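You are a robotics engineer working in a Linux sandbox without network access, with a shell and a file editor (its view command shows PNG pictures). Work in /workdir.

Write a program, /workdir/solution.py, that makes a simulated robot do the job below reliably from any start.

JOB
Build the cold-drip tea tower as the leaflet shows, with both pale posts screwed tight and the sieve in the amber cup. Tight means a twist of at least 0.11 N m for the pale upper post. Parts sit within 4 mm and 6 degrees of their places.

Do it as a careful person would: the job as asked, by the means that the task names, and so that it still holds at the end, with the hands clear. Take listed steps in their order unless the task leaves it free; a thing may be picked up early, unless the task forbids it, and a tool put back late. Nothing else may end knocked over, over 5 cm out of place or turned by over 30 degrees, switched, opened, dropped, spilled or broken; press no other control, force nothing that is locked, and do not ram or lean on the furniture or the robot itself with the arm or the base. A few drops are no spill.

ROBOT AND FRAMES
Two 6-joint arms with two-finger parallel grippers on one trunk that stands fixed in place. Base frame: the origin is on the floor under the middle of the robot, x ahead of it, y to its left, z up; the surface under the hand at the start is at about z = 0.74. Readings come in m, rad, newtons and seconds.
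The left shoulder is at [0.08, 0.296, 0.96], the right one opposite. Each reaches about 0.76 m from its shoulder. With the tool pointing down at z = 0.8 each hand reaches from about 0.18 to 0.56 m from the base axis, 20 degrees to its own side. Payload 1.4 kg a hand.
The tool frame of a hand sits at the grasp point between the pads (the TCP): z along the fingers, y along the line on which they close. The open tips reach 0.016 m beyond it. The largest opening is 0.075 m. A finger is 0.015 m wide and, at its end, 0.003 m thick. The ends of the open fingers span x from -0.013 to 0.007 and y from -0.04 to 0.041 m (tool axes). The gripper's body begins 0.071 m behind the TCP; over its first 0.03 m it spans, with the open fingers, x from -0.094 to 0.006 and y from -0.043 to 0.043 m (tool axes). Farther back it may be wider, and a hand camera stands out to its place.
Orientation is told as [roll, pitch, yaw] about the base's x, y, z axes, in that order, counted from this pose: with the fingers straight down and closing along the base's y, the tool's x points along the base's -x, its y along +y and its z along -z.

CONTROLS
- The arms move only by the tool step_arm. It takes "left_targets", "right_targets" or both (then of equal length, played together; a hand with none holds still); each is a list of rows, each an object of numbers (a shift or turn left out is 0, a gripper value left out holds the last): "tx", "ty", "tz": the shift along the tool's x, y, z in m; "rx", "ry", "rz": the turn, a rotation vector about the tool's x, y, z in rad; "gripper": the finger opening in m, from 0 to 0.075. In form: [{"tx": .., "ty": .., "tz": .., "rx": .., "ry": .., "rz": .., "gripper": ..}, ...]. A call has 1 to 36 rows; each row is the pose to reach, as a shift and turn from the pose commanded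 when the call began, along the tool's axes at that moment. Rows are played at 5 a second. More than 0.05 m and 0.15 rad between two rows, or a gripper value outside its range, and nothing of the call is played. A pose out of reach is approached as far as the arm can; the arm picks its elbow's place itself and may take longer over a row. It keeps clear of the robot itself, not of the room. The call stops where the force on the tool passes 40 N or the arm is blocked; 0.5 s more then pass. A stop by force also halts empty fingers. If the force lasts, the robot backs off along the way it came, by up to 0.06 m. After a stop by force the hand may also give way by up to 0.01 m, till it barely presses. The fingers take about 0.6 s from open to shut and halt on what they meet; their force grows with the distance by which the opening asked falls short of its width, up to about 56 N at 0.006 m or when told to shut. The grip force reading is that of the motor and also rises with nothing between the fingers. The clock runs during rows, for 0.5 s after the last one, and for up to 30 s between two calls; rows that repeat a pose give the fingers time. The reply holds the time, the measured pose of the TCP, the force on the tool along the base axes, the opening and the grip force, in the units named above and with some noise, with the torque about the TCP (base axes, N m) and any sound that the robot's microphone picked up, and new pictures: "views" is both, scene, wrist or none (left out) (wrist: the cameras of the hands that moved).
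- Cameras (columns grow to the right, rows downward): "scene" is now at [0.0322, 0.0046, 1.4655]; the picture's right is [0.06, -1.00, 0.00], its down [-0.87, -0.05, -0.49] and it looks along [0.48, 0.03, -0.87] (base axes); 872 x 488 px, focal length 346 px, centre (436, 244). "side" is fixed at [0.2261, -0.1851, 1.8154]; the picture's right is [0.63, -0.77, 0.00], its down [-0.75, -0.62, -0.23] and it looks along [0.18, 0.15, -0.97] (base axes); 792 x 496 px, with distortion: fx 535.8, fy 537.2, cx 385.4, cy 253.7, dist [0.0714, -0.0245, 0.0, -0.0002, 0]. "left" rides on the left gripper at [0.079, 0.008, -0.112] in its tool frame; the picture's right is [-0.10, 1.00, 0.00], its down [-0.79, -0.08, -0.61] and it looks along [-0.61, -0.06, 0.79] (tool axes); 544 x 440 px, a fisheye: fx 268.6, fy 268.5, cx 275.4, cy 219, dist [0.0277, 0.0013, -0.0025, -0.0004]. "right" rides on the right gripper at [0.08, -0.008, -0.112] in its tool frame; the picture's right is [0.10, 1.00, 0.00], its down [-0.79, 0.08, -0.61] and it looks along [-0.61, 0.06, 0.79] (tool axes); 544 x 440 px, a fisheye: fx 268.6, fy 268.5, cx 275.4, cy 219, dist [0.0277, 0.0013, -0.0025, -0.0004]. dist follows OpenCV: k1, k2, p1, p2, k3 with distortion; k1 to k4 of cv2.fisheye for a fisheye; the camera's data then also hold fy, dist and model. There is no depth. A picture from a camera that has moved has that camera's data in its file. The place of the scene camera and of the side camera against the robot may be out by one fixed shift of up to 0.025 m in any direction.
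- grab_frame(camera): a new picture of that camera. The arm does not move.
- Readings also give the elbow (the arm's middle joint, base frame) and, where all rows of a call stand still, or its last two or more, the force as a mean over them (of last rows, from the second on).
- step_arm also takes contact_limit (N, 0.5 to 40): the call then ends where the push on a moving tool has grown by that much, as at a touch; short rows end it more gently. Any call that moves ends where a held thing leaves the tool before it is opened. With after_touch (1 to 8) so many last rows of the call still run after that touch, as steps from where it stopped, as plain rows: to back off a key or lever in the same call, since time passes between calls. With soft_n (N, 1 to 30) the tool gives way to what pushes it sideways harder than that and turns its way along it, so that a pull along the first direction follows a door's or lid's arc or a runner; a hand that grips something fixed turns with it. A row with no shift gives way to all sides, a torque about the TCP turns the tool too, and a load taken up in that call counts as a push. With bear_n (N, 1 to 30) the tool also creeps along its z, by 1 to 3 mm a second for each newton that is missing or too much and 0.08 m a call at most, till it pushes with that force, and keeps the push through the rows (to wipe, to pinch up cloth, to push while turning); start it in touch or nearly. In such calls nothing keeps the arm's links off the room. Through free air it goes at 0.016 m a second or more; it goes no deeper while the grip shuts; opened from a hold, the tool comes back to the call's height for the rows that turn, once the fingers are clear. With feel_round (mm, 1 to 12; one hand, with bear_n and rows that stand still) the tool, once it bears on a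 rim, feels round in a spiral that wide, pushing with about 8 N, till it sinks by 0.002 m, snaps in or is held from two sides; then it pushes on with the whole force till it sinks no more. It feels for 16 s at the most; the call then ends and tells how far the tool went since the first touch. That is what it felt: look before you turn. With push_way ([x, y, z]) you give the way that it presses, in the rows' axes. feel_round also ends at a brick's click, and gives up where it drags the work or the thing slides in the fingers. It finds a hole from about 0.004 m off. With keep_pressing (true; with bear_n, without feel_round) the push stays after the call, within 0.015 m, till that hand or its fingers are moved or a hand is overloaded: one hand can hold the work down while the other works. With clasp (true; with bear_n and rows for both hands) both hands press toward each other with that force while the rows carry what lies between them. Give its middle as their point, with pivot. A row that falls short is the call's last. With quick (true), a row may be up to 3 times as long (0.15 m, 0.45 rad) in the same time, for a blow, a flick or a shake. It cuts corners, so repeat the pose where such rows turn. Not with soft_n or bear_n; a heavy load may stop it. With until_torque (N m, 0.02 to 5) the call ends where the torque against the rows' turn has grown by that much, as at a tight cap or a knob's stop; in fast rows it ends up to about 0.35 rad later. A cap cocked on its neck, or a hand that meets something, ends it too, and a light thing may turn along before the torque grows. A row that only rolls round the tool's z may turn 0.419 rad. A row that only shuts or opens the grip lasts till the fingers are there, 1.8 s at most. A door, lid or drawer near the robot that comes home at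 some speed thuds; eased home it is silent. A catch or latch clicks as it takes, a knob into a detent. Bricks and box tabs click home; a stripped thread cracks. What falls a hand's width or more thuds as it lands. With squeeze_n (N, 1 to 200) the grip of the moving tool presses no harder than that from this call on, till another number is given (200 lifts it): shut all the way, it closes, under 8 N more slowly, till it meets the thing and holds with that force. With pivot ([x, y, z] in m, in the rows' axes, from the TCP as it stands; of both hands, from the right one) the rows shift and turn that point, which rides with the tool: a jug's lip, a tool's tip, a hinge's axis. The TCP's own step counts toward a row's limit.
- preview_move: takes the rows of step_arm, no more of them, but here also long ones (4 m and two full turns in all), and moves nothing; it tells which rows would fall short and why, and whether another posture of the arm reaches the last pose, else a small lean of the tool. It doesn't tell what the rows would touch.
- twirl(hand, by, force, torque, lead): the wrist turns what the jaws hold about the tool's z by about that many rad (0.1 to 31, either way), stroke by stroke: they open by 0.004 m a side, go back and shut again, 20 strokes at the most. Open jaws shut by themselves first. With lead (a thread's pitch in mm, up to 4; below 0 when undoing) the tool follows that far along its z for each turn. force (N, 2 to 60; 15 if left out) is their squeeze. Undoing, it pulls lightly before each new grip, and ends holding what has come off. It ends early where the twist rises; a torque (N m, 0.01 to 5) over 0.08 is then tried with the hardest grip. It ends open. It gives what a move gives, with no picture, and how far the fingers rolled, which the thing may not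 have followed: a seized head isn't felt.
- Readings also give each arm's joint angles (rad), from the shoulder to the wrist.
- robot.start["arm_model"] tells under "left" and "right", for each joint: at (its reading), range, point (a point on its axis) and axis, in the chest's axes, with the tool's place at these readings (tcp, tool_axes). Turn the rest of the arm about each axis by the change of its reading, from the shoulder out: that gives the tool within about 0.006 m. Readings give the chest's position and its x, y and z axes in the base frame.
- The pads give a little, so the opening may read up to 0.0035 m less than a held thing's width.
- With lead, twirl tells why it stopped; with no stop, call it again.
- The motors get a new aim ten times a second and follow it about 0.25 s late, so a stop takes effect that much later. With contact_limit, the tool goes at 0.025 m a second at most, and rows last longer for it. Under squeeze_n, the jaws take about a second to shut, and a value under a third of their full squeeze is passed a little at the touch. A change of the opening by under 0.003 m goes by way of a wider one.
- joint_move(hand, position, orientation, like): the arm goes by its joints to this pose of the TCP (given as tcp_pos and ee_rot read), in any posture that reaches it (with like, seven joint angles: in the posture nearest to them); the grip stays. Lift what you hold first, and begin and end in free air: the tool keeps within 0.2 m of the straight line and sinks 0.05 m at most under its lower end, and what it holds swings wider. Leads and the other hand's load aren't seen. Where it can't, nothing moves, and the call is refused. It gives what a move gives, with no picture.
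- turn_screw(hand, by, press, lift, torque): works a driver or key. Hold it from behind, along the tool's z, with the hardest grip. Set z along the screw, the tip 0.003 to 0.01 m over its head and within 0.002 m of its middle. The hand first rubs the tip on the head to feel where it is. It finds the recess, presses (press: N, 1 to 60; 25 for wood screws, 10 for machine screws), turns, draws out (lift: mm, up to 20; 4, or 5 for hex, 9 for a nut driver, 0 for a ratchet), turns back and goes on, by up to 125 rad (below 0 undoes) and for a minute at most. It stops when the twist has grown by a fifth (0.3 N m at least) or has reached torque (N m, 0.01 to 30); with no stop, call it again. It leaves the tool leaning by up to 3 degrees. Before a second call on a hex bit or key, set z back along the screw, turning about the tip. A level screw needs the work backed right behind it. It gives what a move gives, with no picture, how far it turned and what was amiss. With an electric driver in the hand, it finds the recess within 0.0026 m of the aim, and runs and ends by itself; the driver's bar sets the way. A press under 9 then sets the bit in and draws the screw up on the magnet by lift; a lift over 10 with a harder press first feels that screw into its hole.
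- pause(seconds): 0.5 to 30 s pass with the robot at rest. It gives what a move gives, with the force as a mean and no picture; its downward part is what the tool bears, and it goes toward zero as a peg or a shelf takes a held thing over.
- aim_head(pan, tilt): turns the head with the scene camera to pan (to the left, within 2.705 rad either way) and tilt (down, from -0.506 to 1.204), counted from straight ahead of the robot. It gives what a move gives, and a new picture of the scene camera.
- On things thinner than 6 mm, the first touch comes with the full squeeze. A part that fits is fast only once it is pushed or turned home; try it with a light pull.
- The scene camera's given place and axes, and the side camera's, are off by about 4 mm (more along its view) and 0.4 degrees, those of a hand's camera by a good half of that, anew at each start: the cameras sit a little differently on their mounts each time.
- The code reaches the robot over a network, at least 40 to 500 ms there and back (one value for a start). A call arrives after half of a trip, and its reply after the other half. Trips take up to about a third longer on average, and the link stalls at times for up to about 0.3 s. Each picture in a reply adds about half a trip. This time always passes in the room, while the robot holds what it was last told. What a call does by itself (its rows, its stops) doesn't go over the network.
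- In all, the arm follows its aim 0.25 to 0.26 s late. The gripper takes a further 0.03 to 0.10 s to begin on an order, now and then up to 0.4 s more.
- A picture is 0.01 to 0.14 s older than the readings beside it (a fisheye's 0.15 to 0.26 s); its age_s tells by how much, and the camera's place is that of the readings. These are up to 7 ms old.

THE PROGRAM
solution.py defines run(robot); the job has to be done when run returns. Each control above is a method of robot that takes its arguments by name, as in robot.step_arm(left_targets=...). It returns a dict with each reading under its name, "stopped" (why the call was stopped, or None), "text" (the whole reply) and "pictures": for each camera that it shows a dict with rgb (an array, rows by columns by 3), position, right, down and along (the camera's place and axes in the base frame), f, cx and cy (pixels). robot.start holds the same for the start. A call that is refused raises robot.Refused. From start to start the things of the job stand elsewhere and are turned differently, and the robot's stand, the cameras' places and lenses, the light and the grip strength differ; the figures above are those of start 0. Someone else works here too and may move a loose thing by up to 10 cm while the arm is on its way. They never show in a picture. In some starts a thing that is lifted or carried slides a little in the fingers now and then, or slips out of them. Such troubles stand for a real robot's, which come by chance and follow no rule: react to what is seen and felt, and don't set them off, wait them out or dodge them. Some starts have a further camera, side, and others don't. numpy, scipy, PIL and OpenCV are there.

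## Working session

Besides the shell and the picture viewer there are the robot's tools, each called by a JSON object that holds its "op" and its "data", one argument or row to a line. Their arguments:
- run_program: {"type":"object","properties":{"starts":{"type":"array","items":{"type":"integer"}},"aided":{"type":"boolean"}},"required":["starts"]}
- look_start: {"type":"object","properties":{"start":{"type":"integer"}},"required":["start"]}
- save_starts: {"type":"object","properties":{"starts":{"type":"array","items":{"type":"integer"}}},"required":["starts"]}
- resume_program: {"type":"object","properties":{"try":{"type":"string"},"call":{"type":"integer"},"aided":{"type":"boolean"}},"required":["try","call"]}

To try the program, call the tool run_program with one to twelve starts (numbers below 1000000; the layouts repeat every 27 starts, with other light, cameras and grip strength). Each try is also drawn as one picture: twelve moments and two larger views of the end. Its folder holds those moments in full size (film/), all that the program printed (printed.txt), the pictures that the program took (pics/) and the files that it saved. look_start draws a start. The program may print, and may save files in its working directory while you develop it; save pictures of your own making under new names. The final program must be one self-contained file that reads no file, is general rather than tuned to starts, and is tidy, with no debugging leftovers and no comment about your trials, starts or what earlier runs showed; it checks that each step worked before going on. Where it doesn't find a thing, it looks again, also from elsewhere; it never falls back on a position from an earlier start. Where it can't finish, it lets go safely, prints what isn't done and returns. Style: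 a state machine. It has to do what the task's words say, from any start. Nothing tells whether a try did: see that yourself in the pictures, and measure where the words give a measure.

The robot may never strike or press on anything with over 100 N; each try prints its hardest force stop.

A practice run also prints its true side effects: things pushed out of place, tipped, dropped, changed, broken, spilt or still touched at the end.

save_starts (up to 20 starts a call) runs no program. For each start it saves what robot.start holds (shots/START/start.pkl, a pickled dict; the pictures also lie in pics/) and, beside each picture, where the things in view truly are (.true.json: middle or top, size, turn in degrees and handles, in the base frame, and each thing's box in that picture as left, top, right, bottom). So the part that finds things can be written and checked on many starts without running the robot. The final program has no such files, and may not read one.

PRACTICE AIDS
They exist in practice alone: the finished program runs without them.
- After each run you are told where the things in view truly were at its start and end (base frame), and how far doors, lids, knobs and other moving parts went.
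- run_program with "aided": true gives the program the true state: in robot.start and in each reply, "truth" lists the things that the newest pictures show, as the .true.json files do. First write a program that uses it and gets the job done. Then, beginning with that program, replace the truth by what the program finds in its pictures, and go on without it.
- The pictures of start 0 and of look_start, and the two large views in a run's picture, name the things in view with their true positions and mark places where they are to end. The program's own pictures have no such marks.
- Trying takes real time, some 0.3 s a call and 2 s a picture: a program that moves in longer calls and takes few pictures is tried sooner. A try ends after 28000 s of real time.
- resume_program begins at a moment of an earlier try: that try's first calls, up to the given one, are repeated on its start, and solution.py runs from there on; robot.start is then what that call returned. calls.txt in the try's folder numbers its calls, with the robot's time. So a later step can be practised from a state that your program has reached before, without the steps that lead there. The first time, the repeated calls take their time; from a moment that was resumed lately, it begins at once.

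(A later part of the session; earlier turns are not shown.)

```bash
cd /workdir; cat mod/a_geometry.py mod/b_shapes.py mod/b_parts.py
```

```text
import collections
import contextlib
import enum
import functools
import itertools

import cv2
import numpy as np
from scipy.spatial.distance import cdist
from scipy.spatial.transform import Rotation

# ---------------------------------------------------------------- poses and kinematics

TABLE = 0.74
MM, DEG = 0.001, np.pi / 180
SIDE = {"left": 1.0, "right": -1.0}
DOWN = np.diag([-1.0, 1.0, -1.0])
UP = np.array([0.0, 0.0, 1.0])
UPPER_ARM, FOREARM, FOREARM_BEND = 0.264, np.hypot(0.245, 0.06), np.arctan2(0.06, 0.245)
JOINT_AXES = (2, 1, 1, 1, 0, 2)
JOINT_LOW = np.array([-1.9, -1.45, 0.25, -1.49, -1.49, -2.01])
JOINT_HIGH = np.array([1.9, 2.0, 2.95, 1.49, 1.49, 2.01])
RANDOM = np.random.default_rng(0)


def log(*words):
    pass


def norm(v):
    return np.sqrt((v * v).sum(-1))


def unit(v):
    v = np.asarray(v, float)
    return v / (norm(v)[..., None] + 1e-12)


def pose(R, p):
    R, p = np.asarray(R, float), np.asarray(p, float)
    T = np.zeros(np.broadcast_shapes(R.shape[:-2], p.shape[:-1]) + (4, 4))
    T[..., :3, :3], T[..., :3, 3], T[..., 3, 3] = R, p, 1
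    return T


def turn(axis, angle):
    """The pose that turns about a coordinate axis (0, 1 or 2)."""
    angle = np.asarray(angle, float)
    T = np.zeros(angle.shape + (4, 4))
    i, j = (axis + 1) % 3, (axis + 2) % 3
    T[..., axis, axis] = T[..., 3, 3] = 1
    T[..., i, i] = T[..., j, j] = np.cos(angle)
    T[..., j, i], T[..., i, j] = np.sin(angle), -np.sin(angle)
    return T


def shift(x=0.0, y=0.0, z=0.0):
    return pose(np.eye(3), np.stack(np.broadcast_arrays(x, y, z), -1))


def inv(T):
    Rt = np.swapaxes(T[..., :3, :3], -1, -2)
    return pose(Rt, -(Rt @ T[..., :3, 3:])[..., 0])


def apply(T, points):
    """Points (n, 3) under one pose or a stack of poses."""
    return points @ np.swapaxes(T[..., :3, :3], -1, -2) + T[..., None, :3, 3]


def twist(v):
    """The pose with shift v[:3] and rotation vector v[3:]."""
    return pose(Rotation.from_rotvec(v[..., 3:]).as_matrix(), v[..., :3])


def between(A, B):
    """Shift and rotation vector from pose A to pose B, in A's axes."""
    D = inv(A) @ B
    return np.concatenate([D[..., :3, 3], Rotation.from_matrix(D[..., :3, :3]).as_rotvec()], -1)


def nudge(T, v):
    """T shifted by v[:3] and turned by v[3:] about its own origin, both in the outer axes."""
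    return pose(twist(v)[..., :3, :3] @ T[:3, :3], T[:3, 3] + v[..., :3])


def adjoint(R, p):
    """Maps a twist given in axes R at point p to the outer axes and origin."""
    A = np.zeros((6, 6))
    A[:3, :3] = A[3:, 3:] = R
    A[:3, 3:] = np.cross(p, R.T).T
    return A


def lean(T):
    """The angle between a pose's z axis and the vertical."""
    return np.arccos(np.clip(T[..., 2, 2], -1, 1))


def heading(T):
    return np.arctan2(T[..., 1, 0], T[..., 0, 0])


def upright(T):
    return shift(*T[:3, 3]) @ turn(2, heading(T))


def wrap(angle, period=2 * np.pi):
    return (angle + period / 2) % period - period / 2


def tool_pose(point, azimuth=0.0, tilt=0.0, spin=0.0):
    """The tool at a point, leaning by tilt from straight down so that it points along azimuth."""
    return pose(np.eye(3), point) @ turn(2, azimuth) @ turn(1, -tilt) @ turn(2, spin) @ pose(DOWN, np.zeros(3))


def shoulder(side):
    return np.array([0.06, 0.3 * SIDE[side], 0.96])


def links(side, q, stand=0.0):
    """The frames of the six links and of the tool for joint angles q, with the shoulder shifted by stand."""
    offsets = (shoulder(side) + stand, (0.02, 0, 0), (0, 0, UPPER_ARM), (0.245, 0, 0.06), (0, 0, -0.074), (0, 0, 0))
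    angles = q - np.array([0, 0, np.pi / 2, np.pi / 2, 0, 0])
    T, frames = np.eye(4), []
    for k in range(6):
        T = T @ shift(*offsets[k]) @ turn(JOINT_AXES[k], angles[..., k])
        frames.append(T)
    return frames + [T @ pose(DOWN, (-0.044, 0, -0.1663))]


def jacobian(frames):
    """The tool's twist in the room by each joint's turn, from the frames of the links."""
    axes = np.array([frame[:3, axis] for frame, axis in zip(frames, JOINT_AXES)])
    return np.c_[np.cross([frame[:3, 3] for frame in frames[:6]], axes), axes].T


def joints(side, T, stand=0.0):
    """Joint angles for tool poses, with NaN where a pose is out of reach."""
    R = T[..., :3, :3]
    wrist = T[..., :3, 3] + R @ np.array([-0.044, 0, -0.1663]) - shoulder(side) - stand
    swing = np.arctan2(wrist[..., 1], wrist[..., 0])
    M = turn(2, -swing)[..., :3, :3] @ R @ DOWN
    pitch = np.arctan2(M[..., 0, 2], M[..., 2, 2])
    r = np.hypot(wrist[..., 0], wrist[..., 1]) + 0.074 * np.sin(pitch) - 0.02
    z = wrist[..., 2] + 0.074 * np.cos(pitch)
    c = (r * r + z * z - UPPER_ARM ** 2 - FOREARM ** 2) / (2 * UPPER_ARM * FOREARM)
    bend = np.arccos(np.where(abs(c) <= 1, c, np.nan))
    lift = np.arctan2(r, z) - np.arctan2(FOREARM * np.sin(bend), UPPER_ARM + FOREARM * np.cos(bend))
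    elbow = bend + FOREARM_BEND
    return np.stack([swing, lift, elbow, pitch - lift - elbow + np.pi, -np.arcsin(np.clip(M[..., 1, 2], -1, 1)),
                     np.arctan2(M[..., 1, 0], M[..., 1, 1])], -1)


def joint_room(q):
    """The least angle left to a joint's end or to the stretched elbow; negative out of reach."""
    room = np.minimum((q - JOINT_LOW).min(-1), (JOINT_HIGH - q).min(-1))
    return np.nan_to_num(np.minimum(room, 0.5 * (q[..., 2] - FOREARM_BEND - 0.2)), nan=-1.0)
from a_geometry import *

# ---------------------------------------------------------------- the shapes of things

# How red, green and blue usually change from the inside of an outline to its outside.
NEUTRAL, DARK, HOLLOW = (0, 0, 0), (1, 1, 1), (-1, -1, -1)
BLUE, AMBER, BRASS, WHITE = (1, 0, -0.3), (-0.2, 0.6, 0.8), (-0.5, -0.6, 0.7), (0, -0.3, -1)
# Colours against the table's, as logarithms of brightness, red to green and blue to green; then their tolerances.
COLOURS = {
    "walnut": (-0.65, 0.05, 0.21, 0.5, 0.09, 0.1),
    "maple": (-0.1, 0.0, 0.02, 0.4, 0.06, 0.08),
    "amber": (-0.8, 0.42, -0.3, 0.45, 0.2, 0.25),
    "blue": (-0.4, -0.57, 0.72, 0.4, 0.17, 0.2),
    "glass": (0.1, -0.22, 0.28, 0.25, 0.1, 0.11),
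    "white": (0.45, -0.25, 0.39, 0.25, 0.06, 0.07),
    "black": (-0.8, -0.22, 0.37, 0.45, 0.1, 0.12),
}


class Shape:
    """A rigid body as solids (for clearance and hiding) and edges (for matching), all in mm."""

    def __init__(self, name, tone=NEUTRAL, opaque=True, spacing=2.0, tilts=(0,), good_fit=0.5):
        """tilts lists how the body may lean at rest, in degrees; good_fit is the share of its edges that must show."""
        self.name, self.tone, self.opaque, self.spacing, self.good_fit = name, tone, opaque, spacing, good_fit
        self.tilts, self.fold = np.array(tilts) * DEG, 1
        self.solids = np.zeros((0, 8))
        self.curves = np.zeros((0, 17))
        self.walls, self.marks = [], []

    def paint(self, colour, xs, ys, zs):
        """Adds a grid of points that show in a colour; the last colour is that of the outline."""
        self.marks.append((colour, np.array(list(itertools.product(xs, ys, zs))) * MM))
        return self

    def solid(self, z0, z1, r=0.0, hole=None, half=(0, 0), at=(0, 0)):
        """Adds an upright prism: a rectangle widened by r, with a round hole if given."""
        row = [*at, (z0 + z1) / 2, *half, (z1 - z0) / 2, r, hole or -1e3]
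        self.solids = np.vstack([self.solids, np.array(row) * MM])
        centre, reach = self.solids[:, :3], self.solids[:, 3:6] + self.solids[:, 6:7] * [1, 1, 0]
        self.low, self.high = (centre - reach).min(0), (centre + reach).max(0)
        self.middle, self.radius = (self.low + self.high) / 2, norm(self.high - self.low) / 2
        return self

    def curve(self, points, along, faces, outline=1.0, crease=0.0, tone=None, keep=None):
        """Adds an edge between two faces, with its weights as an outline and as a crease."""
        columns = [points * MM, along, *faces, unit(self.tone if tone is None else tone), [outline, crease]]
        rows = np.hstack([np.broadcast_to(c, (len(points), np.shape(c)[-1])) for c in columns])
        self.curves = np.vstack([self.curves, rows if keep is None else rows[keep(points)]])

    def line(self, a, b, faces, **looks):
        a, b = np.array(a, float), np.array(b, float)
        n = max(2, int(norm(b - a) / self.spacing))
        self.curve(a + (np.arange(n)[:, None] + 0.5) / n * (b - a), unit(b - a), faces, **looks)

    def lathe(self, profile, sides=0, half=(0, 0), at=(0, 0), ribs=0.0, **looks):
        """Adds the edges of a profile of (radius, height, crease weight), swept round or with flat sides.

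        The profile has the material on its left; its first and last corner get no edge of their own.
        """
        corners = np.array([c[:2] for c in profile], float)
        steps = unit(np.diff(corners, axis=0))
        normals = np.c_[steps[:, 1], -steps[:, 0]]
        centre = np.array([*at, 0.0])

        def outward(angle, radial=1.0, up=0.0):
            return np.stack(np.broadcast_arrays(radial * np.cos(angle), radial * np.sin(angle), up), -1)

        def corner(k, r, z):
            angle = (k + 0.5) * 2 * np.pi / sides
            return centre + outward(angle, r / np.cos(np.pi / sides), z) + np.sign(outward(angle)) * [*half, 0]

        for i in range(1, len(profile) - 1):
            r, z, crease = profile[i]
            convex = steps[i - 1, 0] * steps[i, 1] >= steps[i - 1, 1] * steps[i, 0]
            weights = dict(looks, outline=float(convex), crease=crease)
            for k in range(sides):
                faces = [outward(k * 2 * np.pi / sides, *n) for n in normals[i - 1:i + 1]]
                self.line(corner(k - 1, r, z), corner(k, r, z), faces, **weights)
            if not sides:
                angle = np.linspace(0, 2 * np.pi, max(12, int(2 * np.pi * r / self.spacing)), endpoint=False)
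                faces = [outward(angle, *n) for n in normals[i - 1:i + 1]]
                self.curve(centre + outward(angle, r, z), outward(angle + np.pi / 2), faces, **weights)
        for a, b, n in zip(corners, corners[1:], normals):
            if n[0] < 0.3 or b[1] - a[1] < 2.5:
                continue
            for k in range(sides):
                faces = [outward(j * 2 * np.pi / sides, *n) for j in (k, k + 1)]
                self.line(corner(k, *a), corner(k, *b), faces, crease=ribs, **looks)
            if not sides:
                self.walls.append((centre * MM, a * MM, b * MM, unit(looks.get("tone", self.tone))))
        return self

    def distance(self, points):
        """The signed distance of points (in the shape's frame) from its solids."""
        x, y, z = points[..., 0], points[..., 1], points[..., 2]
        least = np.full(x.shape, np.inf)
        for cx, cy, cz, hx, hy, hz, r, hole in self.solids:
            dx, dy, dz = abs(x - cx) - hx, abs(y - cy) - hy, abs(z - cz) - hz
            flat = np.hypot(np.maximum(dx, 0), np.maximum(dy, 0)) + np.minimum(np.maximum(dx, dy), 0) - r
            if hole > 0:
                flat = np.maximum(flat, hole - np.hypot(x - cx, y - cy))
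            least = np.minimum(least, np.hypot(np.maximum(flat, 0), np.maximum(dz, 0))
                               + np.minimum(np.maximum(flat, dz), 0))
        return least

    def spheres(self):
        """Spheres (centre and radius) that stand in for the shape while it is carried."""
        axes = [np.arange(a + 2 * MM, b, 2 * MM) for a, b in zip(self.low, self.high)]
        points = np.stack(np.meshgrid(*axes), -1).reshape(-1, 3)
        depth = -self.distance(points)
        points, depth, balls = points[depth > 0], depth[depth > 0], []
        while len(points):
            k = depth.argmax()
            balls.append((*points[k], depth[k] + MM))
            far = norm(points - points[k]) > depth[k] + 8 * MM
            points, depth = points[far], depth[far]
        return np.array(balls)

    def edges(self, eye):
        """The edge points that face an eye: rows of point, tangent, outward way, tone, weight, is outline."""
        c = self.curves
        sight = unit(eye - c[:, :3])
        first, second = (c[:, 6:9] * sight).sum(1), (c[:, 9:12] * sight).sum(1)
        outline = first * second <= 0
        weight = np.where(outline, c[:, 15], c[:, 16] * np.where(first > 0, 1.0, 0.0 if self.opaque else 0.5))
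        weight = weight * (abs((c[:, 3:6] * sight).sum(1)) < 0.97)
        rows = [np.c_[c[:, :6], c[:, 6:9] + c[:, 9:12], c[:, 12:15] * outline[:, None], weight, outline]]
        for centre, a, b, tone in self.walls:
            offset = eye - centre
            touch = (a[0] + (b[0] - a[0]) / (b[1] - a[1]) * (eye[2] - a[1])) / (norm(offset[:2]) + 1e-9)
            if abs(touch) < 0.97:
                n = max(2, int(norm(b - a) / (self.spacing * MM)))
                r, z = (a + (np.arange(n)[:, None] + 0.5) / n * (b - a)).T
                for angle in np.arctan2(offset[1], offset[0]) + np.arccos(touch) * np.array([-1, 1]):
                    out = np.array([np.cos(angle), np.sin(angle), 0])
                    rest = np.r_[unit((b[0] - a[0]) * out + (b[1] - a[1]) * UP), out, tone, 1.0, 1.0]
                    rows.append(np.c_[centre + r[:, None] * out + z[:, None] * UP, np.tile(rest, (n, 1))])
        rows = np.vstack(rows)
        return rows[rows[:, 12] > 0]


class Finger(Shape):
    """A finger in the tool's axes, with its pad at y = 0 and its back toward +y."""

    ALONG = np.array([-71, -55, -40, -20, -13, 0, 14.5]) * MM
    REAR = np.array([-94, -90, -61, -35, -27, -15, -4]) * MM
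    BACK = np.array([24, 24, 18, 9.6, 6.7, 4.4, 2.2]) * MM
    FRONT = 0.0075

    def __init__(self):
        super().__init__("finger", DARK, opaque=False)
        self.solid(-71, 15, half=(51, 12.5), at=(-43.5, 12))
        self.line((7.5, 21.3, -48), (7.5, 6.7, -13), ((1, 0, 0), (-1, 0.01, 0)))
        self.line((7.5, 6.7, -13), (7.5, 2.3, 12), ((1, 0, 0), (-1, 0.01, 0)))
        self.line((7.5, 0.6, 13.3), (7.5, 1.5, 13.3), ((1, 0, 0), (0, 0, 1)), outline=2.0)
        self.line((-34.5, 0.9, -20), (-14.5, -0.8, 0), ((0, -1, 0), (0, 0.99, 0)))
        self.line((-14.5, -0.8, 0), (-5, -0.5, 12), ((0, -1, 0), (0, 0.99, 0)))

    def distance(self, points):
        x, y, z = points[..., 0], points[..., 1], points[..., 2]
        return np.max([x - self.FRONT, 0.7 * (np.interp(z, self.ALONG, self.REAR) - x), -y,
                       y - np.interp(z, self.ALONG, self.BACK), z - self.ALONG[-1], self.ALONG[0] - z], 0)

    def spheres(self):
        balls = []
        for z in np.array([13.5, 9, 4, -2, -9, -17, -26, -37, -49, -61]) * MM:
            r = max(np.interp(z, self.ALONG, self.BACK) / 2, 2 * MM)
            front, rear = self.FRONT - r, np.interp(z, self.ALONG, self.REAR) + r
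            balls += [(x, r, z, r) for x in np.linspace(rear, front, int((front - rear) / (r + 5 * MM)) + 2)]
        return np.array(balls)


FINGER = Finger()
PALM = Shape("palm").solid(-101, -69, half=(51, 44), at=(-43, 0))
# Spheres on the arm, by the index of the frame that carries them (6 is the tool).
ARM_BALLS = {
    1: [(0, 0, z, 48) for z in (130, 200, 264)],
    2: [(x, 0, 60, 44) for x in (0, 60, 120, 180, 245)],
    3: [(0, 0, -35, 38), (0, 0, -74, 38), (55, 0, -74, 38)],
    6: [(x, y, -84, 17) for x in (-78, -55, -32, -9) for y in (-30, 0, 30)]
       + [(-44, 0, -108, 33), (-44, 0, -136, 33), (5, 0, -112, 10), (28, 0, -112, 10), (52, 0, -112, 10)],
}
CAMERA_BALL = (86, 8, -120, 26)
PLATE = Shape("robot").solid(775, 896, half=(133, 423), at=(30, 0)).solid(0, 893, half=(100, 200))
PLATE.solid(893, 1500, 35, at=(-50, 0)).solid(893, 975, 52, at=(60, 300)).solid(893, 975, 52, at=(60, -300))
from b_shapes import *

# ---------------------------------------------------------------- the parts of the tower and what stands around

WAYS = 24
SPAN = 62
STRETCHED = (45, 52, 57, 61, 64, 70)


def grips(width, heights, depths=(0,), x=0, azimuths=(0,), tilts=range(0, 136, 15)):
    """Manners of gripping across an upright axis at x: the tool's pose and the width between the pads.

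    The axis crosses the pads at the given height, and by the given depth beyond the grasp point.
    """
    return [(tool_pose((x * MM, 0, z * MM), azimuth * DEG, tilt * DEG, spin) @ shift(-depth * MM / 3, 0, -depth * MM),
             width * MM)
            for z, depth, azimuth, tilt, spin in itertools.product(heights, depths, azimuths, tilts, (0, np.pi))
            if tilt or not spin]


def part(shape, manners, flats=WAYS, fold=WAYS, squeeze=25):
    """Makes a shape a part: it can be gripped from so many ways round, and fits its place in fold ways."""
    rounds = turn(2, np.arange(WAYS) * 2 * np.pi / WAYS)
    shape.grasps, shape.widths = np.array([rounds @ T for T, _ in manners]), np.array([w for _, w in manners])
    shape.fold, shape.squeeze = fold, squeeze
    shape.ways = np.arange(WAYS) % (WAYS // flats) == 0
    return shape


def make_plinth():
    shape = Shape("plinth", DARK, spacing=3).solid(0, 25, half=(85.5, 52.4)).solid(0, 5, half=(87, 54.5))
    shape.solid(25, 30, 32.3, hole=29.5)
    shape.lathe([(0, 5), (0, 25.1, 0.3), (-9, 25.1)], 4, (85.5, 52.4))
    shape.lathe([(-9, 0), (0, 0, 0), (0, 2)], 4, (86, 54.1))
    shape.lathe([(32.3, 28), (32.3, 29.8, 0), (29.5, 29.8)], tone=BRASS)
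    shape.lathe([(31, 25.1), (32.3, 25.1, 0), (32.3, 27)], tone=BRASS)
    shape.lathe([(32.3, 29.9), (29.5, 29.9, 0), (29.5, 25)], tone=BRASS)
    for x in (-SPAN, SPAN):
        shape.lathe([(9.5, 25.1), (7.5, 25.1, 0.5), (7.5, 9)], 4, at=(x, 0), tone=HOLLOW)
    return shape.paint("walnut", (-76, -45, -15, 15, 45, 76), (-43, -17, 17, 43), [25])


def make_beaker():
    shape = Shape("beaker", opaque=False, tilts=(0, 90), good_fit=0.45).solid(0, 58, 27.2, hole=25.2).solid(0, 3, 27.2)
    shape.lathe([(0, 0), (26.8, 0, 0.3), (27.2, 43.3, 0.8), (27.2, 51.3, 0.8), (27.2, 57.8, 0.3), (25.2, 57.8, 0.3),
                 (25.2, 3)])
    shape.paint("glass", (-14, 14), (-14, 14), (12, 28, 44))
    return part(shape, grips(54, (32, 44)) + grips(54, (44, 50), (8,), tilts=STRETCHED))


def make_cup():
    shape = Shape("amber cup", AMBER, False, tilts=(0, 90, 78)).solid(22, 60, 26.7, hole=23.9).solid(0, 24, 20.7)
    shape.lathe([(0, 0), (16.5, 0, 0), (20.7, 6, 0), (20.7, 21.8, 0), (26.7, 21.8, 0), (26.7, 49.7, 0.6),
                 (26.7, 55.8, 0.6), (26.7, 59.7, 0.4), (23.9, 59.7, 0.4), (23.9, 22)])
    shape.paint("amber", (-12, 12), (-12, 12), (12, 30, 48))
    return part(shape, grips(53, (38, 47)) + grips(53, (44, 52), (8,), tilts=STRETCHED))


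def make_flask():
    shape = Shape("blue flask", BLUE, False, tilts=(0, 90, 70, 50, 30))
    shape.solid(23.5, 72.6, 28.8, hole=25.8).solid(9.3, 26, 20.8).solid(0, 10, 4)
    shape.lathe([(0, 9.3), (17.2, 9.3, 0), (20.8, 13.6, 0), (20.8, 23.3, 0), (28.8, 23.3, 0), (28.8, 60.5, 0.6),
                 (28.8, 66.6, 0.6), (28.8, 72.5, 0.4), (25.8, 72.5, 0.4), (25.8, 24)])
    shape.paint("blue", (-13, 13), (-13, 13), (20, 40, 60))
    return part(shape, grips(57.5, (42, 54)) + grips(57.5, (52, 64), (8,), tilts=STRETCHED))


def make_lid():
    shape = Shape("lid", tilts=(0, 142, 180), good_fit=0.38).solid(0, 6.6, 25).solid(6.6, 11, 28.9).solid(11, 27.6, 9.3)
    shape.lathe([(0, 0), (24.5, 0, 0), (25, 6.6, 0), (28.9, 6.6, 0.5), (28.9, 10.7, 0.6), (9, 12.6, 0.6),
                 (9.4, 26.3, 0.3), (7.9, 27.5, 0), (0, 27.5)])
    shape.paint("maple", (-15, 0, 15), (-15, 0, 15), [10])
    return part(shape, grips(18.5, (21, 23), (5, 8), tilts=(0, 15, 30, 45, 50, 54, 60, 75, 90)))


def make_sieve():
    shape = Shape("sieve", tilts=(0, 109), good_fit=0.45).solid(0, 3.5, 22.7).solid(3.5, 34.3, 2.9).solid(34.3, 49.5, 7)
    shape.lathe([(0, 0), (22.6, 0, 0.5), (22.6, 3.5, 0.6), (2.9, 3.5, 0), (2.9, 34.3)])
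    shape.lathe([(2.9, 34.3), (7, 34.3, 0), (7, 48.7, 0), (0, 48.7)], tone=DARK)
    shape.paint("black", (-2, 2), (-2, 2), (39, 45)).paint("white", (-12, 12), (-12, 12), [2])
    return part(shape, grips(14, (43,), (3, 7)))


def make_dark_post():
    shape = Shape("dark post", DARK, tilts=(0, 90)).solid(0, 16, half=(7, 7))
    shape.solid(16, 96.3, 10.5).solid(96.3, 121, 3.8)
    shape.lathe([(0, 0), (7, 0, 0.2), (7, 16)], 4, ribs=0.2)
    shape.lathe([(7, 16), (10.5, 16, 0.2), (10.5, 96.3, 0.3), (0, 96.3)], 8, ribs=0.2)
    shape.lathe([(10.5, 96.3), (3.65, 96.3, 0.6), (3.65, 118.6, 0), (2.5, 120.3, 0), (0, 120.3)], tone=NEUTRAL)
    shape.paint("walnut", (-4, 4), (-4, 4), (28, 48, 68, 88))
    return part(shape, grips(21, (60, 80)), 8, 4, 40)


def make_pale_post():
    shape = Shape("pale post", tilts=(0, 90)).solid(0, 77.6, 10.6).solid(77.6, 94, 3.8)
    shape.lathe([(0, 0), (11, 0, 0.5), (11, 13.6, 0.8), (11, 14.6)], tone=BRASS)
    shape.lathe([(10.5, 13.6), (10.5, 77.5, 0.4), (0, 77.5)], 8, ribs=0.3)
    shape.lathe([(10.5, 77.5), (3.8, 77.5, 0.6), (3.8, 90.5, 0), (2.6, 93.1, 0), (0, 93.1)], tone=BRASS)
    shape.paint("maple", (-4, 4), (-4, 4), (24, 46, 68))
    return part(shape, grips(21, (42, 60)), 8, WAYS, 40)


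def make_yoke():
    def off_bar(points):
        return (abs(points[:, 1]) > 12.4) | (abs(points[:, 0]) > SPAN)

    shape = Shape("yoke", DARK, good_fit=0.45).solid(0, 11.6, 29.9, hole=21.9)
    shape.lathe([(22, 0), (29.9, 0, 0.3), (29.9, 11.5, 0.3), (22, 11.5)], keep=off_bar)
    shape.lathe([(30, 11.5), (21.9, 11.5, 0.3), (21.9, 0, 0.3), (30, 0)])
    for k in (-1, 1):
        end = (k * SPAN, 0)
        shape.solid(0, 11.6, 14.4, hole=4.9, at=end).solid(0, 11.6, half=(14, 11.9), at=(k * 39, 0))
        shape.lathe([(5, 0), (14.4, 0, 0.3), (14.4, 11.5, 0.3), (5, 11.5)], at=end, keep=off_bar)
        shape.lathe([(14, 11.5), (4.9, 11.5, 0.6), (4.9, 0, 0.6), (14, 0)], at=end, tone=NEUTRAL)
        for y, (z, up) in itertools.product((-1, 1), ((0.3, -1), (11.2, 1))):
            shape.line((k * 29, y * 11.85, z), (k * 52, y * 11.85, z), ((0, y, 0), (0, 0, up)), crease=0.3)
    tilts = (0, 15, 30, 38, 45)
    manners = grips(59.5, (8.5, 10.5), (9,), 0, range(-50, 51, 10), tilts)
    manners += [m for x in (-SPAN, SPAN) for m in grips(28.7, (8.5, 10.5), (9,), x, range(-30, 31, 10), tilts)]
    manners += [m for x in (-48, 48) for m in grips(57, (8.5, 10.5), (9,), x, (80, 90, 100), (0, 15, 30, 45, 55))]
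    shape.paint("walnut", (-70, -52, -42, -32, 32, 42, 52, 70), (-7, 7), [9]).paint("walnut", (-9, 9), (-24, 24), [9])
    return part(shape, manners, 2, 2, 50)


def make_board():
    shape = Shape("board", WHITE, spacing=5).solid(0, 7.5, half=(135, 100))
    for k in (-1, 1):
        shape.solid(0, 10.6, half=(2, 99), at=(k * 132.2, 0)).solid(0, 10.6, half=(134, 2), at=(0, k * 97))
    shape.paint("white", (-122, -60, 0, 60, 122), (-87, -30, 30, 87), [8])
    return shape.lathe([(-9, 0), (0, 0, 0), (0, 10.6, 0), (-4, 10.6)], 4, (134.2, 99.1))


def make_rack():
    shape = Shape("rack", spacing=3).solid(8, 26, half=(49.7, 17.8), at=(-65, 65))
    return shape.lathe([(0, 8), (0, 25.7, 1), (-9, 25.7)], 4, (49.7, 17.8), (-65, 65))


def make_stand():
    shape = Shape("stand").solid(8, 19.5, 22.1, hole=8.8, at=(87.5, 47.2))
    return shape.lathe([(22.1, 8), (22.1, 19.1, 1), (8.8, 19.1, 1), (8.8, 8)], at=(87.5, 47.2))


def make_leaflet(top=53):
    shape = Shape("leaflet", opaque=False, spacing=8)
    for k in range(8):
        front = -96 + (top + 96) * k / 8
        shape.solid(33 * k, 33 * (k + 1), half=(210, (96 - front) / 2), at=(0, (96 + front) / 2))
    corners = np.array([(-210, -96, 4), (210, -96, 4), (210, top, 265), (-210, top, 265)])
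    face = unit((0, -261, top + 96))
    for a, b in zip(corners, np.roll(corners, -1, 0)):
        out = unit(np.cross(b - a, face))
        shape.line(a, b, (0.02 * out + face, 0.02 * out - face), tone=WHITE)
    for colour, xs, z in (("walnut", (118, 132, 180, 194), 22), ("walnut", (118, 132, 180, 194), 50),
                          ("white", (-200, -112, -8, 95), 15), ("white", (-200, -112, -8, 95, 200), 110),
                          ("white", (130, 165, 200), 250)):
        shape.paint(colour, xs, [-96 + (top + 96) * z / 265], [z])
    return shape


PLINTH, BEAKER, CUP, FLASK, LID, SIEVE = make_plinth(), make_beaker(), make_cup(), make_flask(), make_lid(), make_sieve()
DARK_POST, PALE_POST, YOKE = make_dark_post(), make_pale_post(), make_yoke()
BOARD, RACK, STAND, LEAFLET = make_board(), make_rack(), make_stand(), make_leaflet()
GLASS, FIXTURES = (BEAKER, CUP, FLASK), (BOARD, RACK, STAND)

# A step puts a part at a pose in the frame of the plinth or of parts of earlier steps, which it enters that deep.
Step = collections.namedtuple("Step", "name shape on at entry")
STEPS = [Step(name, shape, on, shift(x * MM, 0, z * MM), entry * MM) for name, shape, on, x, z, entry in (
    ("beaker", BEAKER, ("plinth",), 0, 26, 5),
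    ("first dark post", DARK_POST, ("plinth",), SPAN, 9.5, 16.5),
    ("second dark post", DARK_POST, ("plinth",), -SPAN, 9.5, 16.5),
    ("lower yoke", YOKE, ("first dark post", "second dark post"), 0, 96.3, 25),
    ("first pale post", PALE_POST, ("first dark post",), 0, 113.5, 8),
    ("second pale post", PALE_POST, ("second dark post",), 0, 113.5, 8),
    ("amber cup", CUP, ("lower yoke",), 0, -10, 22),
    ("sieve", SIEVE, ("amber cup",), 0, 26.3, 34),
    ("upper yoke", YOKE, ("first pale post", "second pale post"), 0, 77.6, 16),
    ("blue flask", FLASK, ("upper yoke",), 0, -11.5, 23),
    ("lid", LID, ("blue flask",), 0, 66, 7),
)]
SCREWED_DOWN = 108.4 * MM
```

```bash
cd /workdir; cat mod/c_belief.py mod/d_vision.py
```

```text
from b_parts import *

# ---------------------------------------------------------------- what the program believes


class Belief:
    """A joint Gaussian over the corrections of all things, hands and cameras."""

    def __init__(self):
        self.mean, self.cov = np.zeros(0), np.zeros((0, 0))

    def add(self, cov):
        n, k = len(self.mean), len(cov)
        self.mean, self.cov = np.pad(self.mean, (0, k)), np.pad(self.cov, (0, k))
        self.cov[n:, n:] = cov
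        return slice(n, n + k)

    def derive(self, slot, G):
        """Makes the error of a part of the state G times the error of the whole."""
        self.cov[slot] = G @ self.cov
        self.cov[:, slot] = self.cov @ G.T

    def fade(self, slot, keep, sigmas):
        """Lets a part of the state drift toward zero mean and these sigmas."""
        self.mean[slot] *= keep
        self.cov[slot] *= keep[:, None]
        self.cov[:, slot] *= keep
        self.cov[slot, slot] += np.diag((1 - keep ** 2) * sigmas ** 2)


def unsure(shifts, turns):
    """The covariance of a pose that is unsure by these mm and degrees along and about its axes."""
    return np.diag(np.square(np.r_[np.array(shifts) * MM, np.array(turns) * DEG]) + 1e-12)


def spread(across, height, tilt, yaw):
    return unsure((across, across, height), (tilt, tilt, yaw))


class Body:
    """A rigid thing or a camera: a pose in its parent's frame (or the room's) with an unsure correction."""

    def __init__(self, belief, name, shape=None):
        self.belief, self.name, self.shape = belief, name, shape
        self.slot = belief.add(np.zeros((6, 6)))
        self.base, self.parent = None, None

    def put(self, T, cov, parent=None, frame=None, motion=None):
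        """Sets the pose in the room anew; from now on the body moves with its parent.

        Besides cov, the pose has the errors of the parent or else those that a motion tells.
        """
        self.base, self.parent = (inv(parent.world()) @ T if parent else T), parent
        self.belief.mean[self.slot] = 0
        shared = parent.motion() if parent else np.zeros((6, len(self.belief.mean)))
        self.belief.derive(self.slot, np.linalg.solve(self.own_motion(), (shared if motion is None else motion) - shared))
        self.loosen(cov, frame)
        return self

    def attach(self, parent):
        """Lets the body move with another parent, or with none, from where it is."""
        return self.put(self.world(), np.zeros((6, 6)), parent, motion=self.motion())

    def loosen(self, cov, frame=None):
        """Makes the pose less sure, by a covariance in the given frame or in the room's axes."""
        frame = shift(*self.world()[:3, 3]) if frame is None else frame
        A = np.linalg.solve(self.own_motion(), adjoint(frame[:3, :3], frame[:3, 3]))
        self.belief.cov[self.slot, self.slot] += A @ cov @ A.T

    def known(self):
        return self.base is not None and (not isinstance(self.parent, Body) or self.parent.known())

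    def local(self):
        return nudge(self.base, self.belief.mean[self.slot])

    def world(self):
        return self.parent.world() @ self.local() if self.parent else self.local()

    def own_motion(self):
        return adjoint(self.parent.world()[:3, :3] if self.parent else np.eye(3), self.world()[:3, 3])

    def motion(self):
        """How the body's twist in the room depends on the state."""
        A = self.parent.motion() if self.parent else np.zeros((6, len(self.belief.mean)))
        A[:, self.slot] += self.own_motion()
        return A


class Hand:
    """An arm's readings and how the true arm differs from them: by its stand, by offsets, by sag and by play.

    The offsets are large in the wrist, but the stand makes up for them at a usual place of the tool.
    """

    USUAL_PLACE, USUAL_ERROR = np.array([0.33, 0.3, 0.9]), 3.5 * MM
    OFFSET = np.array([0.6, 0.45, 0.45, 2.8, 1.8, 2.8]) * DEG
    SAG, SAG_SIGMA = np.array([0.07, 0.15, 0.3]) * DEG, np.array([0.04, 0.12, 0.4]) * DEG
    PLAY = np.array([0.15, 0.12, 0.15, 0.4, 0.4, 0.25]) * DEG
    MASSES = ((1, (0, 0, 0.132), 1.47), (2, (0.12, 0, 0.05), 0.98), (3, (0, 0, -0.05), 0.47),
              (4, (0, 0, -0.02), 0.4), (5, (0, 0, -0.08), 0.7))

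    def __init__(self, belief, side, reply):
        self.belief, self.side, self.held = belief, side, None
        place = self.USUAL_PLACE * [1, SIDE[side], 1]
        usual = joints(side, tool_pose(place))
        self.offset, self.stand = belief.add(np.diag(self.OFFSET ** 2)), belief.add(np.zeros((3, 3)))
        made_up = np.zeros((3, len(belief.mean)))
        made_up[:, self.offset] = -(adjoint(np.eye(3), -place) @ jacobian(links(side, usual)))[:3] * [0, 0, 0, 1, 1, 1]
        belief.derive(self.stand, made_up)
        belief.cov[self.stand, self.stand] += self.USUAL_ERROR ** 2 * np.eye(3)
        self.sag, self.play = belief.add(np.diag(self.SAG_SIGMA ** 2)), belief.add(np.diag(self.PLAY ** 2))
        self.usual_loads = self.loads(usual)
        self.note(reply)
        self.seen_at, self.command = self.q, self.read
        mount = inv(self.read) @ picture_pose(reply["pictures"][side])
        self.pads = [Body(belief, "finger", FINGER) for _ in range(2)]
        self.camera = Body(belief, side).put(self.world() @ mount, spread(2.5, 2.5, 0.3, 0.3), self)

    def note(self, reply):
        rotation = Rotation.from_euler("xyz", reply[self.side + "_ee_rot"]).as_matrix()
        self.read = pose(rotation @ DOWN, reply[self.side + "_tcp_pos"])
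        self.q = joints(self.side, self.read)
        self.gap = reply[self.side + "_finger_gap"]

    def drift(self):
        """The play in the joints changes as they move, and what was learnt of their offsets holds less well."""
        keep = 0.97 * np.exp(-abs(self.q - self.seen_at) / 0.1)
        self.belief.fade(self.play, keep, self.PLAY)
        self.belief.cov[self.offset, self.offset] += np.diag((1 - keep) * (0.2 * self.PLAY) ** 2)
        self.seen_at = self.q

    def loads(self, q):
        """The torques of the arm's weight on its three pitching joints."""
        frames = links(self.side, q)
        torques = np.zeros(q.shape[:-1] + (3,))
        for j, (k, centre, mass) in itertools.product((1, 2, 3), self.MASSES):
            if k >= j:
                lever = apply(frames[k], np.array([centre]))[..., 0, :] - frames[j][..., :3, 3]
                torques[..., j - 1] += 9.81 * mass * (lever * frames[0][..., :3, 0]).sum(-1)
        return torques

    def error(self, q):
        mean = self.belief.mean
        error = np.zeros(q.shape) + mean[self.offset] + mean[self.play]
        error[..., 1:4] += (self.SAG + mean[self.sag]) * (self.loads(q) - self.usual_loads)
        return error

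    def true_q(self):
        return self.q + self.error(self.q)

    def links(self, q):
        return links(self.side, q, self.belief.mean[self.stand])

    def joints(self, T):
        return joints(self.side, T, self.belief.mean[self.stand])

    def world(self):
        return self.links(self.true_q())[-1]

    def reading(self, q):
        """The joint readings at which the true joints are at q."""
        return q - self.error(q - self.error(q))

    def motion(self):
        J, A = jacobian(self.links(self.true_q())), np.zeros((6, len(self.belief.mean)))
        A[:3, self.stand] = np.eye(3)
        A[:, self.offset], A[:, self.play], A[:, self.sag] = J, J, J[:, 1:4] * (self.loads(self.q) - self.usual_loads)
        return A

    def finger_poses(self, T):
        return [T @ np.diag([1.0, k, 1.0, 1.0]) @ shift(y=self.gap / 2) for k in (1, -1)]

    def screens(self, T):
        """What the gripper hides with the tool at pose T, as shapes with their poses and margins."""
        return [(PALM, T, MM)] + [(FINGER, finger, 1.5 * MM) for finger in self.finger_poses(T)]

    def balls(self, q, gap=None):
        """Centres and radii of spheres on the arm at true joints q; the fingers' too if a gap is given."""
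        frames = self.links(q)
        groups = [(k, np.array(balls) * MM) for k, balls in ARM_BALLS.items()]
        groups.append((6, np.array([CAMERA_BALL]) * [1, SIDE[self.side], 1, 1] * MM))
        if gap is not None:
            groups += [(6, (FINGER.spheres + [0, gap / 2, 0, 0]) * [1, k, 1, 1]) for k in (1, -1)]
        return (np.concatenate([apply(frames[k], balls[:, :3]) for k, balls in groups], -2),
                np.concatenate([balls[:, 3] for _, balls in groups]))


def picture_pose(picture):
    u, _, v = np.linalg.svd(np.c_[picture["right"], picture["down"], picture["along"]])
    return pose(u @ v, picture["position"])
from c_belief import *

# ---------------------------------------------------------------- matching shapes to pictures


class View:
    """A picture with the camera that took it."""

    def __init__(self, picture, camera):
        self.camera, self.rgb = camera, picture["rgb"]
        self.focal = np.array([picture["f"], picture.get("fy", picture["f"])])
        self.centre = np.array([picture["cx"], picture["cy"]])
        self.fisheye = picture["dist"] if picture.get("model") == "fisheye" else None
        self.image = cv2.GaussianBlur(self.rgb.astype(np.float32), (0, 0), 0.6)
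        lit = cv2.morphologyEx((self.rgb.max(2) > 12).astype(np.uint8), cv2.MORPH_CLOSE, np.ones((9, 9)))
        self.valid = cv2.erode(lit, np.ones((7, 7)), borderValue=0)

    def pixels(self, points):
        """Where points, given in the camera's frame, show in the picture."""
        if self.fisheye is None:
            return points[..., :2] / np.maximum(points[..., 2:], 1e-3) * self.focal + self.centre
        r = norm(points[..., :2]) + 1e-12
        angle = np.minimum(np.arctan2(r, points[..., 2]), 1.6)
        bent = angle * np.polyval([*self.fisheye[::-1], 1], angle * angle)
        return points[..., :2] * (bent / r)[..., None] * self.focal + self.centre

    def sample(self, image, pixels, how=cv2.INTER_LINEAR):
        if not pixels.size:
            return np.zeros(pixels.shape[:-1] + image.shape[2:])
        grid = np.clip(pixels, -9, 9999).reshape(len(pixels), -1, 2).astype(np.float32)
        return cv2.remap(image, grid, None, how).reshape(pixels.shape[:-1] + image.shape[2:])

    def shows(self, pixels):
        return self.sample(self.valid, pixels, cv2.INTER_NEAREST) > 0

    def evidence(self, low, high, tone=None):
        """How much each pixel of a window looks like an edge.

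        There is one map for each of eight directions, then sixteen more for outlines of a tone, if one is given.
        """
        window = self.image[low[1]:high[1], low[0]:high[0]]
        level = 8 * (cv2.blur(window.mean(2), (5, 5))[..., None] + 30)
        across, down = (cv2.Sobel(window, cv2.CV_32F, k, 1 - k) / level for k in (1, 0))
        ways = [(np.cos(angle), np.sin(angle)) for angle in np.arange(8, dtype=np.float32) * np.float32(np.pi / 8)]
        size = np.array([norm(c * across + s * down) for c, s in ways])
        size = np.maximum(size - np.roll(size, 4, 0), 0)
        maps = list(size / (size + 0.04))
        if tone is not None:
            agrees = [np.sign((c * across + s * down) @ tone.astype(np.float32)) for c, s in ways]
            maps += [m * (0.7 + k * a) for k in (0.3, -0.3) for m, a in zip(maps[:8], agrees)]
        return np.array([cv2.GaussianBlur(m, (0, 0), 1.0) - 0.6 * cv2.blur(m, (13, 13)) for m in maps])


def blocked(shape, T, points, eye, margin):
    """Which lines of sight from an eye to points pass through a shape at pose T."""
    points, eye = apply(inv(T), points), apply(inv(T), eye[None])
    way, length = unit(eye - points) + 1e-9, norm(eye - points)
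    a, b = (shape.low - 2 * MM - points) / way, (shape.high + 2 * MM - points) / way
    near, far = np.maximum(np.minimum(a, b).max(1), 2 * MM), np.minimum(np.maximum(a, b).min(1), length)
    hit = near < far
    if hit.any():
        steps = np.linspace(near[hit], far[hit], int(min(60, (far - near).max() / (2 * MM) + 2)), axis=1)
        clear = shape.distance(points[hit, None] + steps[..., None] * way[hit, None])
        hit[hit] = (clear < np.minimum(margin, 0.1 * steps - 0.8 * MM)).any(1)
    return hit


def hidden(points, eye, screens, balls):
    """Which points an eye can't see behind screens (shape, pose, margin) or spheres (centres, radii)."""
    centres, radii = balls
    outside = norm(centres - eye) > radii + 0.02
    centres, radii = centres[outside] - eye, radii[outside]
    way = unit(points - eye)
    depth = np.clip(way @ centres.T, 0, norm(points - eye)[:, None])
    out = (norm(depth[..., None] * way[:, None] - centres) < radii).any(1)
    for shape, T, margin in screens:
        if not out.all():
            out[~out] = blocked(shape, T, points[~out], eye, margin)
    return out


class Match:
    """A shape's edges laid over a view; finds the small move of the shape that fits them best.

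    A move is a shift and a turn about the shape's origin, in the room's axes, relative to the camera.
    """

    def __init__(self, view, shape, T, screens, balls):
        self.view, self.camera = view, view.camera.world()
        eye = self.camera[:3, 3]
        rows = shape.edges(apply(inv(T), eye[None])[0])
        apart = shape.spacing * MM * view.focal[0] / norm(apply(T, shape.middle[None])[0] - eye)
        rows = rows[::max(1, int(2.5 / apart))]
        points = apply(T, rows[:, :3])
        seen = view.shows(view.pixels(apply(inv(self.camera), points)))
        own = [(shape, T, -0.4 * MM)] if shape.opaque else []
        seen[seen] = ~hidden(points[seen], eye, own + screens, balls)
        self.rows, self.share = rows[seen], rows[seen, 12].sum() / (rows[:, 12].sum() + 1e-9)
        self.weight, self.tone, self.outline = self.rows[:, 12], self.rows[:, 9:12], self.rows[:, 13]
        self.usable = self.weight.sum() > 8
        self.start = T

    def layout(self, move):
        """Pixels, outward normals and the pixels' derivatives by a further move."""
        T = nudge(self.start, move)
        to_camera = inv(self.camera)
        points = apply(to_camera @ T, self.rows[:, :3])
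        pixels = self.view.pixels(points)
        slope = (self.view.pixels(points[:, None] + 1e-5 * to_camera[:3, :3].T) - pixels[:, None]) / 1e-5
        slope = np.swapaxes(slope, 1, 2)
        lever, tangent, outward = (self.rows[:, k:k + 3] @ T[:3, :3].T for k in (0, 3, 6))
        normal = unit((slope @ tangent[..., None])[:, ::-1, 0] * [-1, 1])
        normal *= np.where(((slope @ outward[..., None])[..., 0] * normal).sum(1) < 0, -1, 1)[:, None]
        return pixels, normal, np.concatenate([slope, np.cross(lever[:, None], slope)], 2)

    def search(self, cov, count=3):
        """The most promising moves within a covariance, by sampling."""
        pixels, normal, J = self.layout(np.zeros(6))
        across = (normal[..., None] * J).sum(1)
        stiffness = across.T @ across / len(across)
        extent = np.sqrt(np.abs(np.linalg.eigvals(cov @ stiffness)))
        if extent.max() < 0.6:
            return [np.zeros(6)]
        pick = RANDOM.permutation(len(pixels))[:110]
        pixels, normal, J, weight = pixels[pick], normal[pick], J[pick], self.weight[pick]
        border = 3.5 * np.sqrt(((J @ cov) * J).sum(2).max()) + 8
        low = np.maximum(pixels.min(0) - border, 0).astype(int)
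        high = np.minimum(pixels.max(0) + border, self.view.valid.shape[::-1]).astype(int)
        tone = unit(self.tone.sum(0))
        maps = self.view.evidence(low, high, tone)
        layer = np.round(np.arctan2(normal[:, 1], normal[:, 0]) / (np.pi / 8)).astype(int) % 16
        layer = np.where(self.tone[pick] @ tone < 0.7, layer % 8, layer + 8)
        precision = np.linalg.inv(cov)

        def score(moves):
            at = (moves @ J.reshape(-1, 6).T).reshape(len(moves), -1, 2) + (pixels - low + 0.5)
            at = np.clip(at.astype(int), 0, high - low - 1)
            fit = maps[layer, at[..., 1], at[..., 0]] @ weight / weight.sum()
            return 120 * fit - 0.5 * ((moves @ precision) * moves).sum(1)

        def draw(cov, n):
            return RANDOM.standard_normal((n, 6)) @ np.linalg.cholesky(cov).T

        moves = draw(1.7 * cov, int(np.clip(25 * np.prod(1 + extent / 1.2), 300, 15000)))
        for step in (1.5, 1.0, 0.6, 0.4):
            best = moves[np.argsort(-score(moves))[:60]]
            jitter = np.linalg.inv(2 * precision + stiffness / step ** 2)
            moves = np.vstack([best, np.repeat(best, 10, 0) + draw(jitter, 600)])
        moves, chosen = moves[np.argsort(-score(moves))[:200]], []
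        while len(moves) and len(chosen) < count:
            chosen.append(moves[0])
            moves = moves[(((moves - moves[0]) @ stiffness) * (moves - moves[0])).sum(1) > 1.5 ** 2]
        return chosen

    def offsets(self, pixels, normal, reach):
        """How far along each normal the picture's edge lies, and how clear it is."""
        steps = np.arange(-reach - 1.5, reach + 1.6, 0.5)
        sideways = np.array([-1.0, 0.0, 1.0])[:, None] * normal[:, None, None, ::-1] * [-1, 1]
        grid = pixels[:, None, None] + steps[:, None, None] * normal[:, None, None] + sideways
        profile = self.view.sample(self.view.image, grid).mean(2)
        slope = profile[:, 2:] - profile[:, :-2]
        size = norm(slope)
        clear = size / (profile[:, 1:-1].mean(2) + 30)
        clear = np.clip((clear - 0.012) / (clear + 0.04), 0, 1)
        clear *= np.where((slope * self.tone[:, None]).sum(2) < 0, 0.5, 1)
        peak = (size[:, 1:-1] >= size[:, :-2]) & (size[:, 1:-1] > size[:, 2:])
        merit = peak * clear[:, 1:-1] * np.exp(-0.5 * (steps[2:-2] / (0.7 * reach)) ** 2)
        i, k = np.arange(len(pixels)), merit.argmax(1) + 1
        a, b, c = size[i, k - 1], size[i, k], size[i, k + 1]
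        offset = steps[k + 1] + np.clip(0.25 * (a - c) / np.minimum(a - 2 * b + c, -1e-6), -0.5, 0.5)
        return offset, clear[i, k] * (merit.max(1) > 0)

    def refine(self, move, cov):
        """Settles a move on the edges; gives it with its information, its gradient and the share that fits."""
        precision = np.linalg.inv(cov)
        for reach, scale in ((3.0, 1.6), (2.0, 1.0), (1.5, 0.7), (1.5, 0.6)):
            pixels, normal, J = self.layout(move)
            offset, clear = self.offsets(pixels, normal, reach)
            J = np.c_[(normal[..., None] * J).sum(1), self.outline]
            step = np.zeros(7)
            for _ in range(3):
                fits = 1 / (1 + ((offset - J @ step) / scale) ** 2) ** 2
                w = self.weight * clear * fits / 0.35 ** 2 / (1 + self.weight.sum() / 60)
                H, g = J.T @ (w[:, None] * J), J.T @ (w * offset)
                H[6, 6] += 1 / 0.25 ** 2
                step = np.linalg.solve(H + np.pad(precision, (0, 1)), g - np.r_[precision @ move, 0])
            move = move + step[:6]
        g = g[:6] - H[:6, 6] * g[6] / H[6, 6]
        H = H[:6, :6] - np.outer(H[:6, 6], H[:6, 6]) / H[6, 6]
        found = np.minimum(2 * clear, 1) * np.exp(-0.5 * ((offset - J @ step) / 0.6) ** 2)
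        return Fit(move, H, g + H @ (move - step[:6]), found @ self.weight / self.weight.sum(),
                   move @ precision @ move, self.share, pixels, found)

    def best(self, cov):
        cov = cov + 1e-12 * np.eye(6)
        fits = [self.refine(move, cov) for move in [np.zeros(6)] + self.search(cov)]
        return max(fits, key=lambda fit: 80 * fit.quality - 0.5 * fit.surprise)


Fit = collections.namedtuple("Fit", "move information pull quality surprise share pixels found")


class Scene:
    """The things, hands and cameras of the room, kept in line with the pictures."""

    def __init__(self, start):
        self.belief = Belief()
        self.hands = {side: Hand(self.belief, side, start) for side in SIDE}
        self.head = Body(self.belief, "scene").put(picture_pose(start["pictures"]["scene"]), spread(14, 14, 0.5, 0.5))
        self.things, self.wall, self.slack = [], 0.66, 0.0

    def other(self, hand):
        return next(h for h in self.hands.values() if h is not hand)

    def add(self, name, shape):
        self.things.append(Body(self.belief, name, shape))
        return self.things[-1]

    def placed(self):
        return [thing for thing in self.things if thing.known()]

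    def covers(self, but=None, hands=None):
        """What can hide a thing: screens (shape, pose, margin) and spheres. Only the sieve is sought through glass."""
        glass, hands = () if but and but.shape is SIEVE else GLASS, hands or self.hands.values()
        screens = [(t.shape, t.world(), 0.5 * MM) for t in self.placed()
                   if t is not but and (t.shape.opaque or t.shape in glass)]
        screens += [(PLATE, np.eye(4), 0.0)] + [screen for hand in hands for screen in hand.screens(hand.world())]
        balls = [hand.balls(hand.true_q()) for hand in hands]
        return screens, [np.concatenate(part) for part in zip(*balls)]

    def find_mount(self, hand, view):
        """Corrects where a hand's camera sits by the outlines of its open fingers."""
        for pad, T in zip(hand.pads, hand.finger_poses(hand.world())):
            pad.put(T, spread(0.1, 0.1, 0, 0), hand)
        return self.observe([view], hand.pads, ([], (np.zeros((0, 3)), np.zeros(0))))

    def observe(self, views, things, covers=None):
        """Corrects the belief by these things' edges in these views; gives the fit of each pair in sight."""
        belief = self.belief
        mean, cov = belief.mean.copy(), belief.cov.copy()
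        factors, fits = {}, {}
        for _, thing, view in itertools.product(range(2), things, views):
            T = thing.world()
            match = Match(view, thing.shape, T, *(covers or self.covers(thing)))
            if not match.usable:
                continue
            A = adjoint(np.eye(3), -T[:3, 3]) @ (thing.motion() - view.camera.motion())
            fit = fits[thing, view] = match.best(A @ belief.cov @ A.T * (4 if (thing, view) in factors else 1))
            factors.pop((thing, view), None)
            if fit.quality > thing.shape.good_fit:
                information = A.T @ fit.information @ A
                factors[thing, view] = information, A.T @ fit.pull + information @ (belief.mean - mean)
            information = sum((f[0] for f in factors.values()), np.zeros_like(cov))
            posterior = np.linalg.solve(np.eye(len(mean)) + cov @ information, cov)
            belief.cov = (posterior + posterior.T) / 2
            belief.mean = mean + belief.cov @ sum((f[1] for f in factors.values()), np.zeros_like(mean))
        return fits
```

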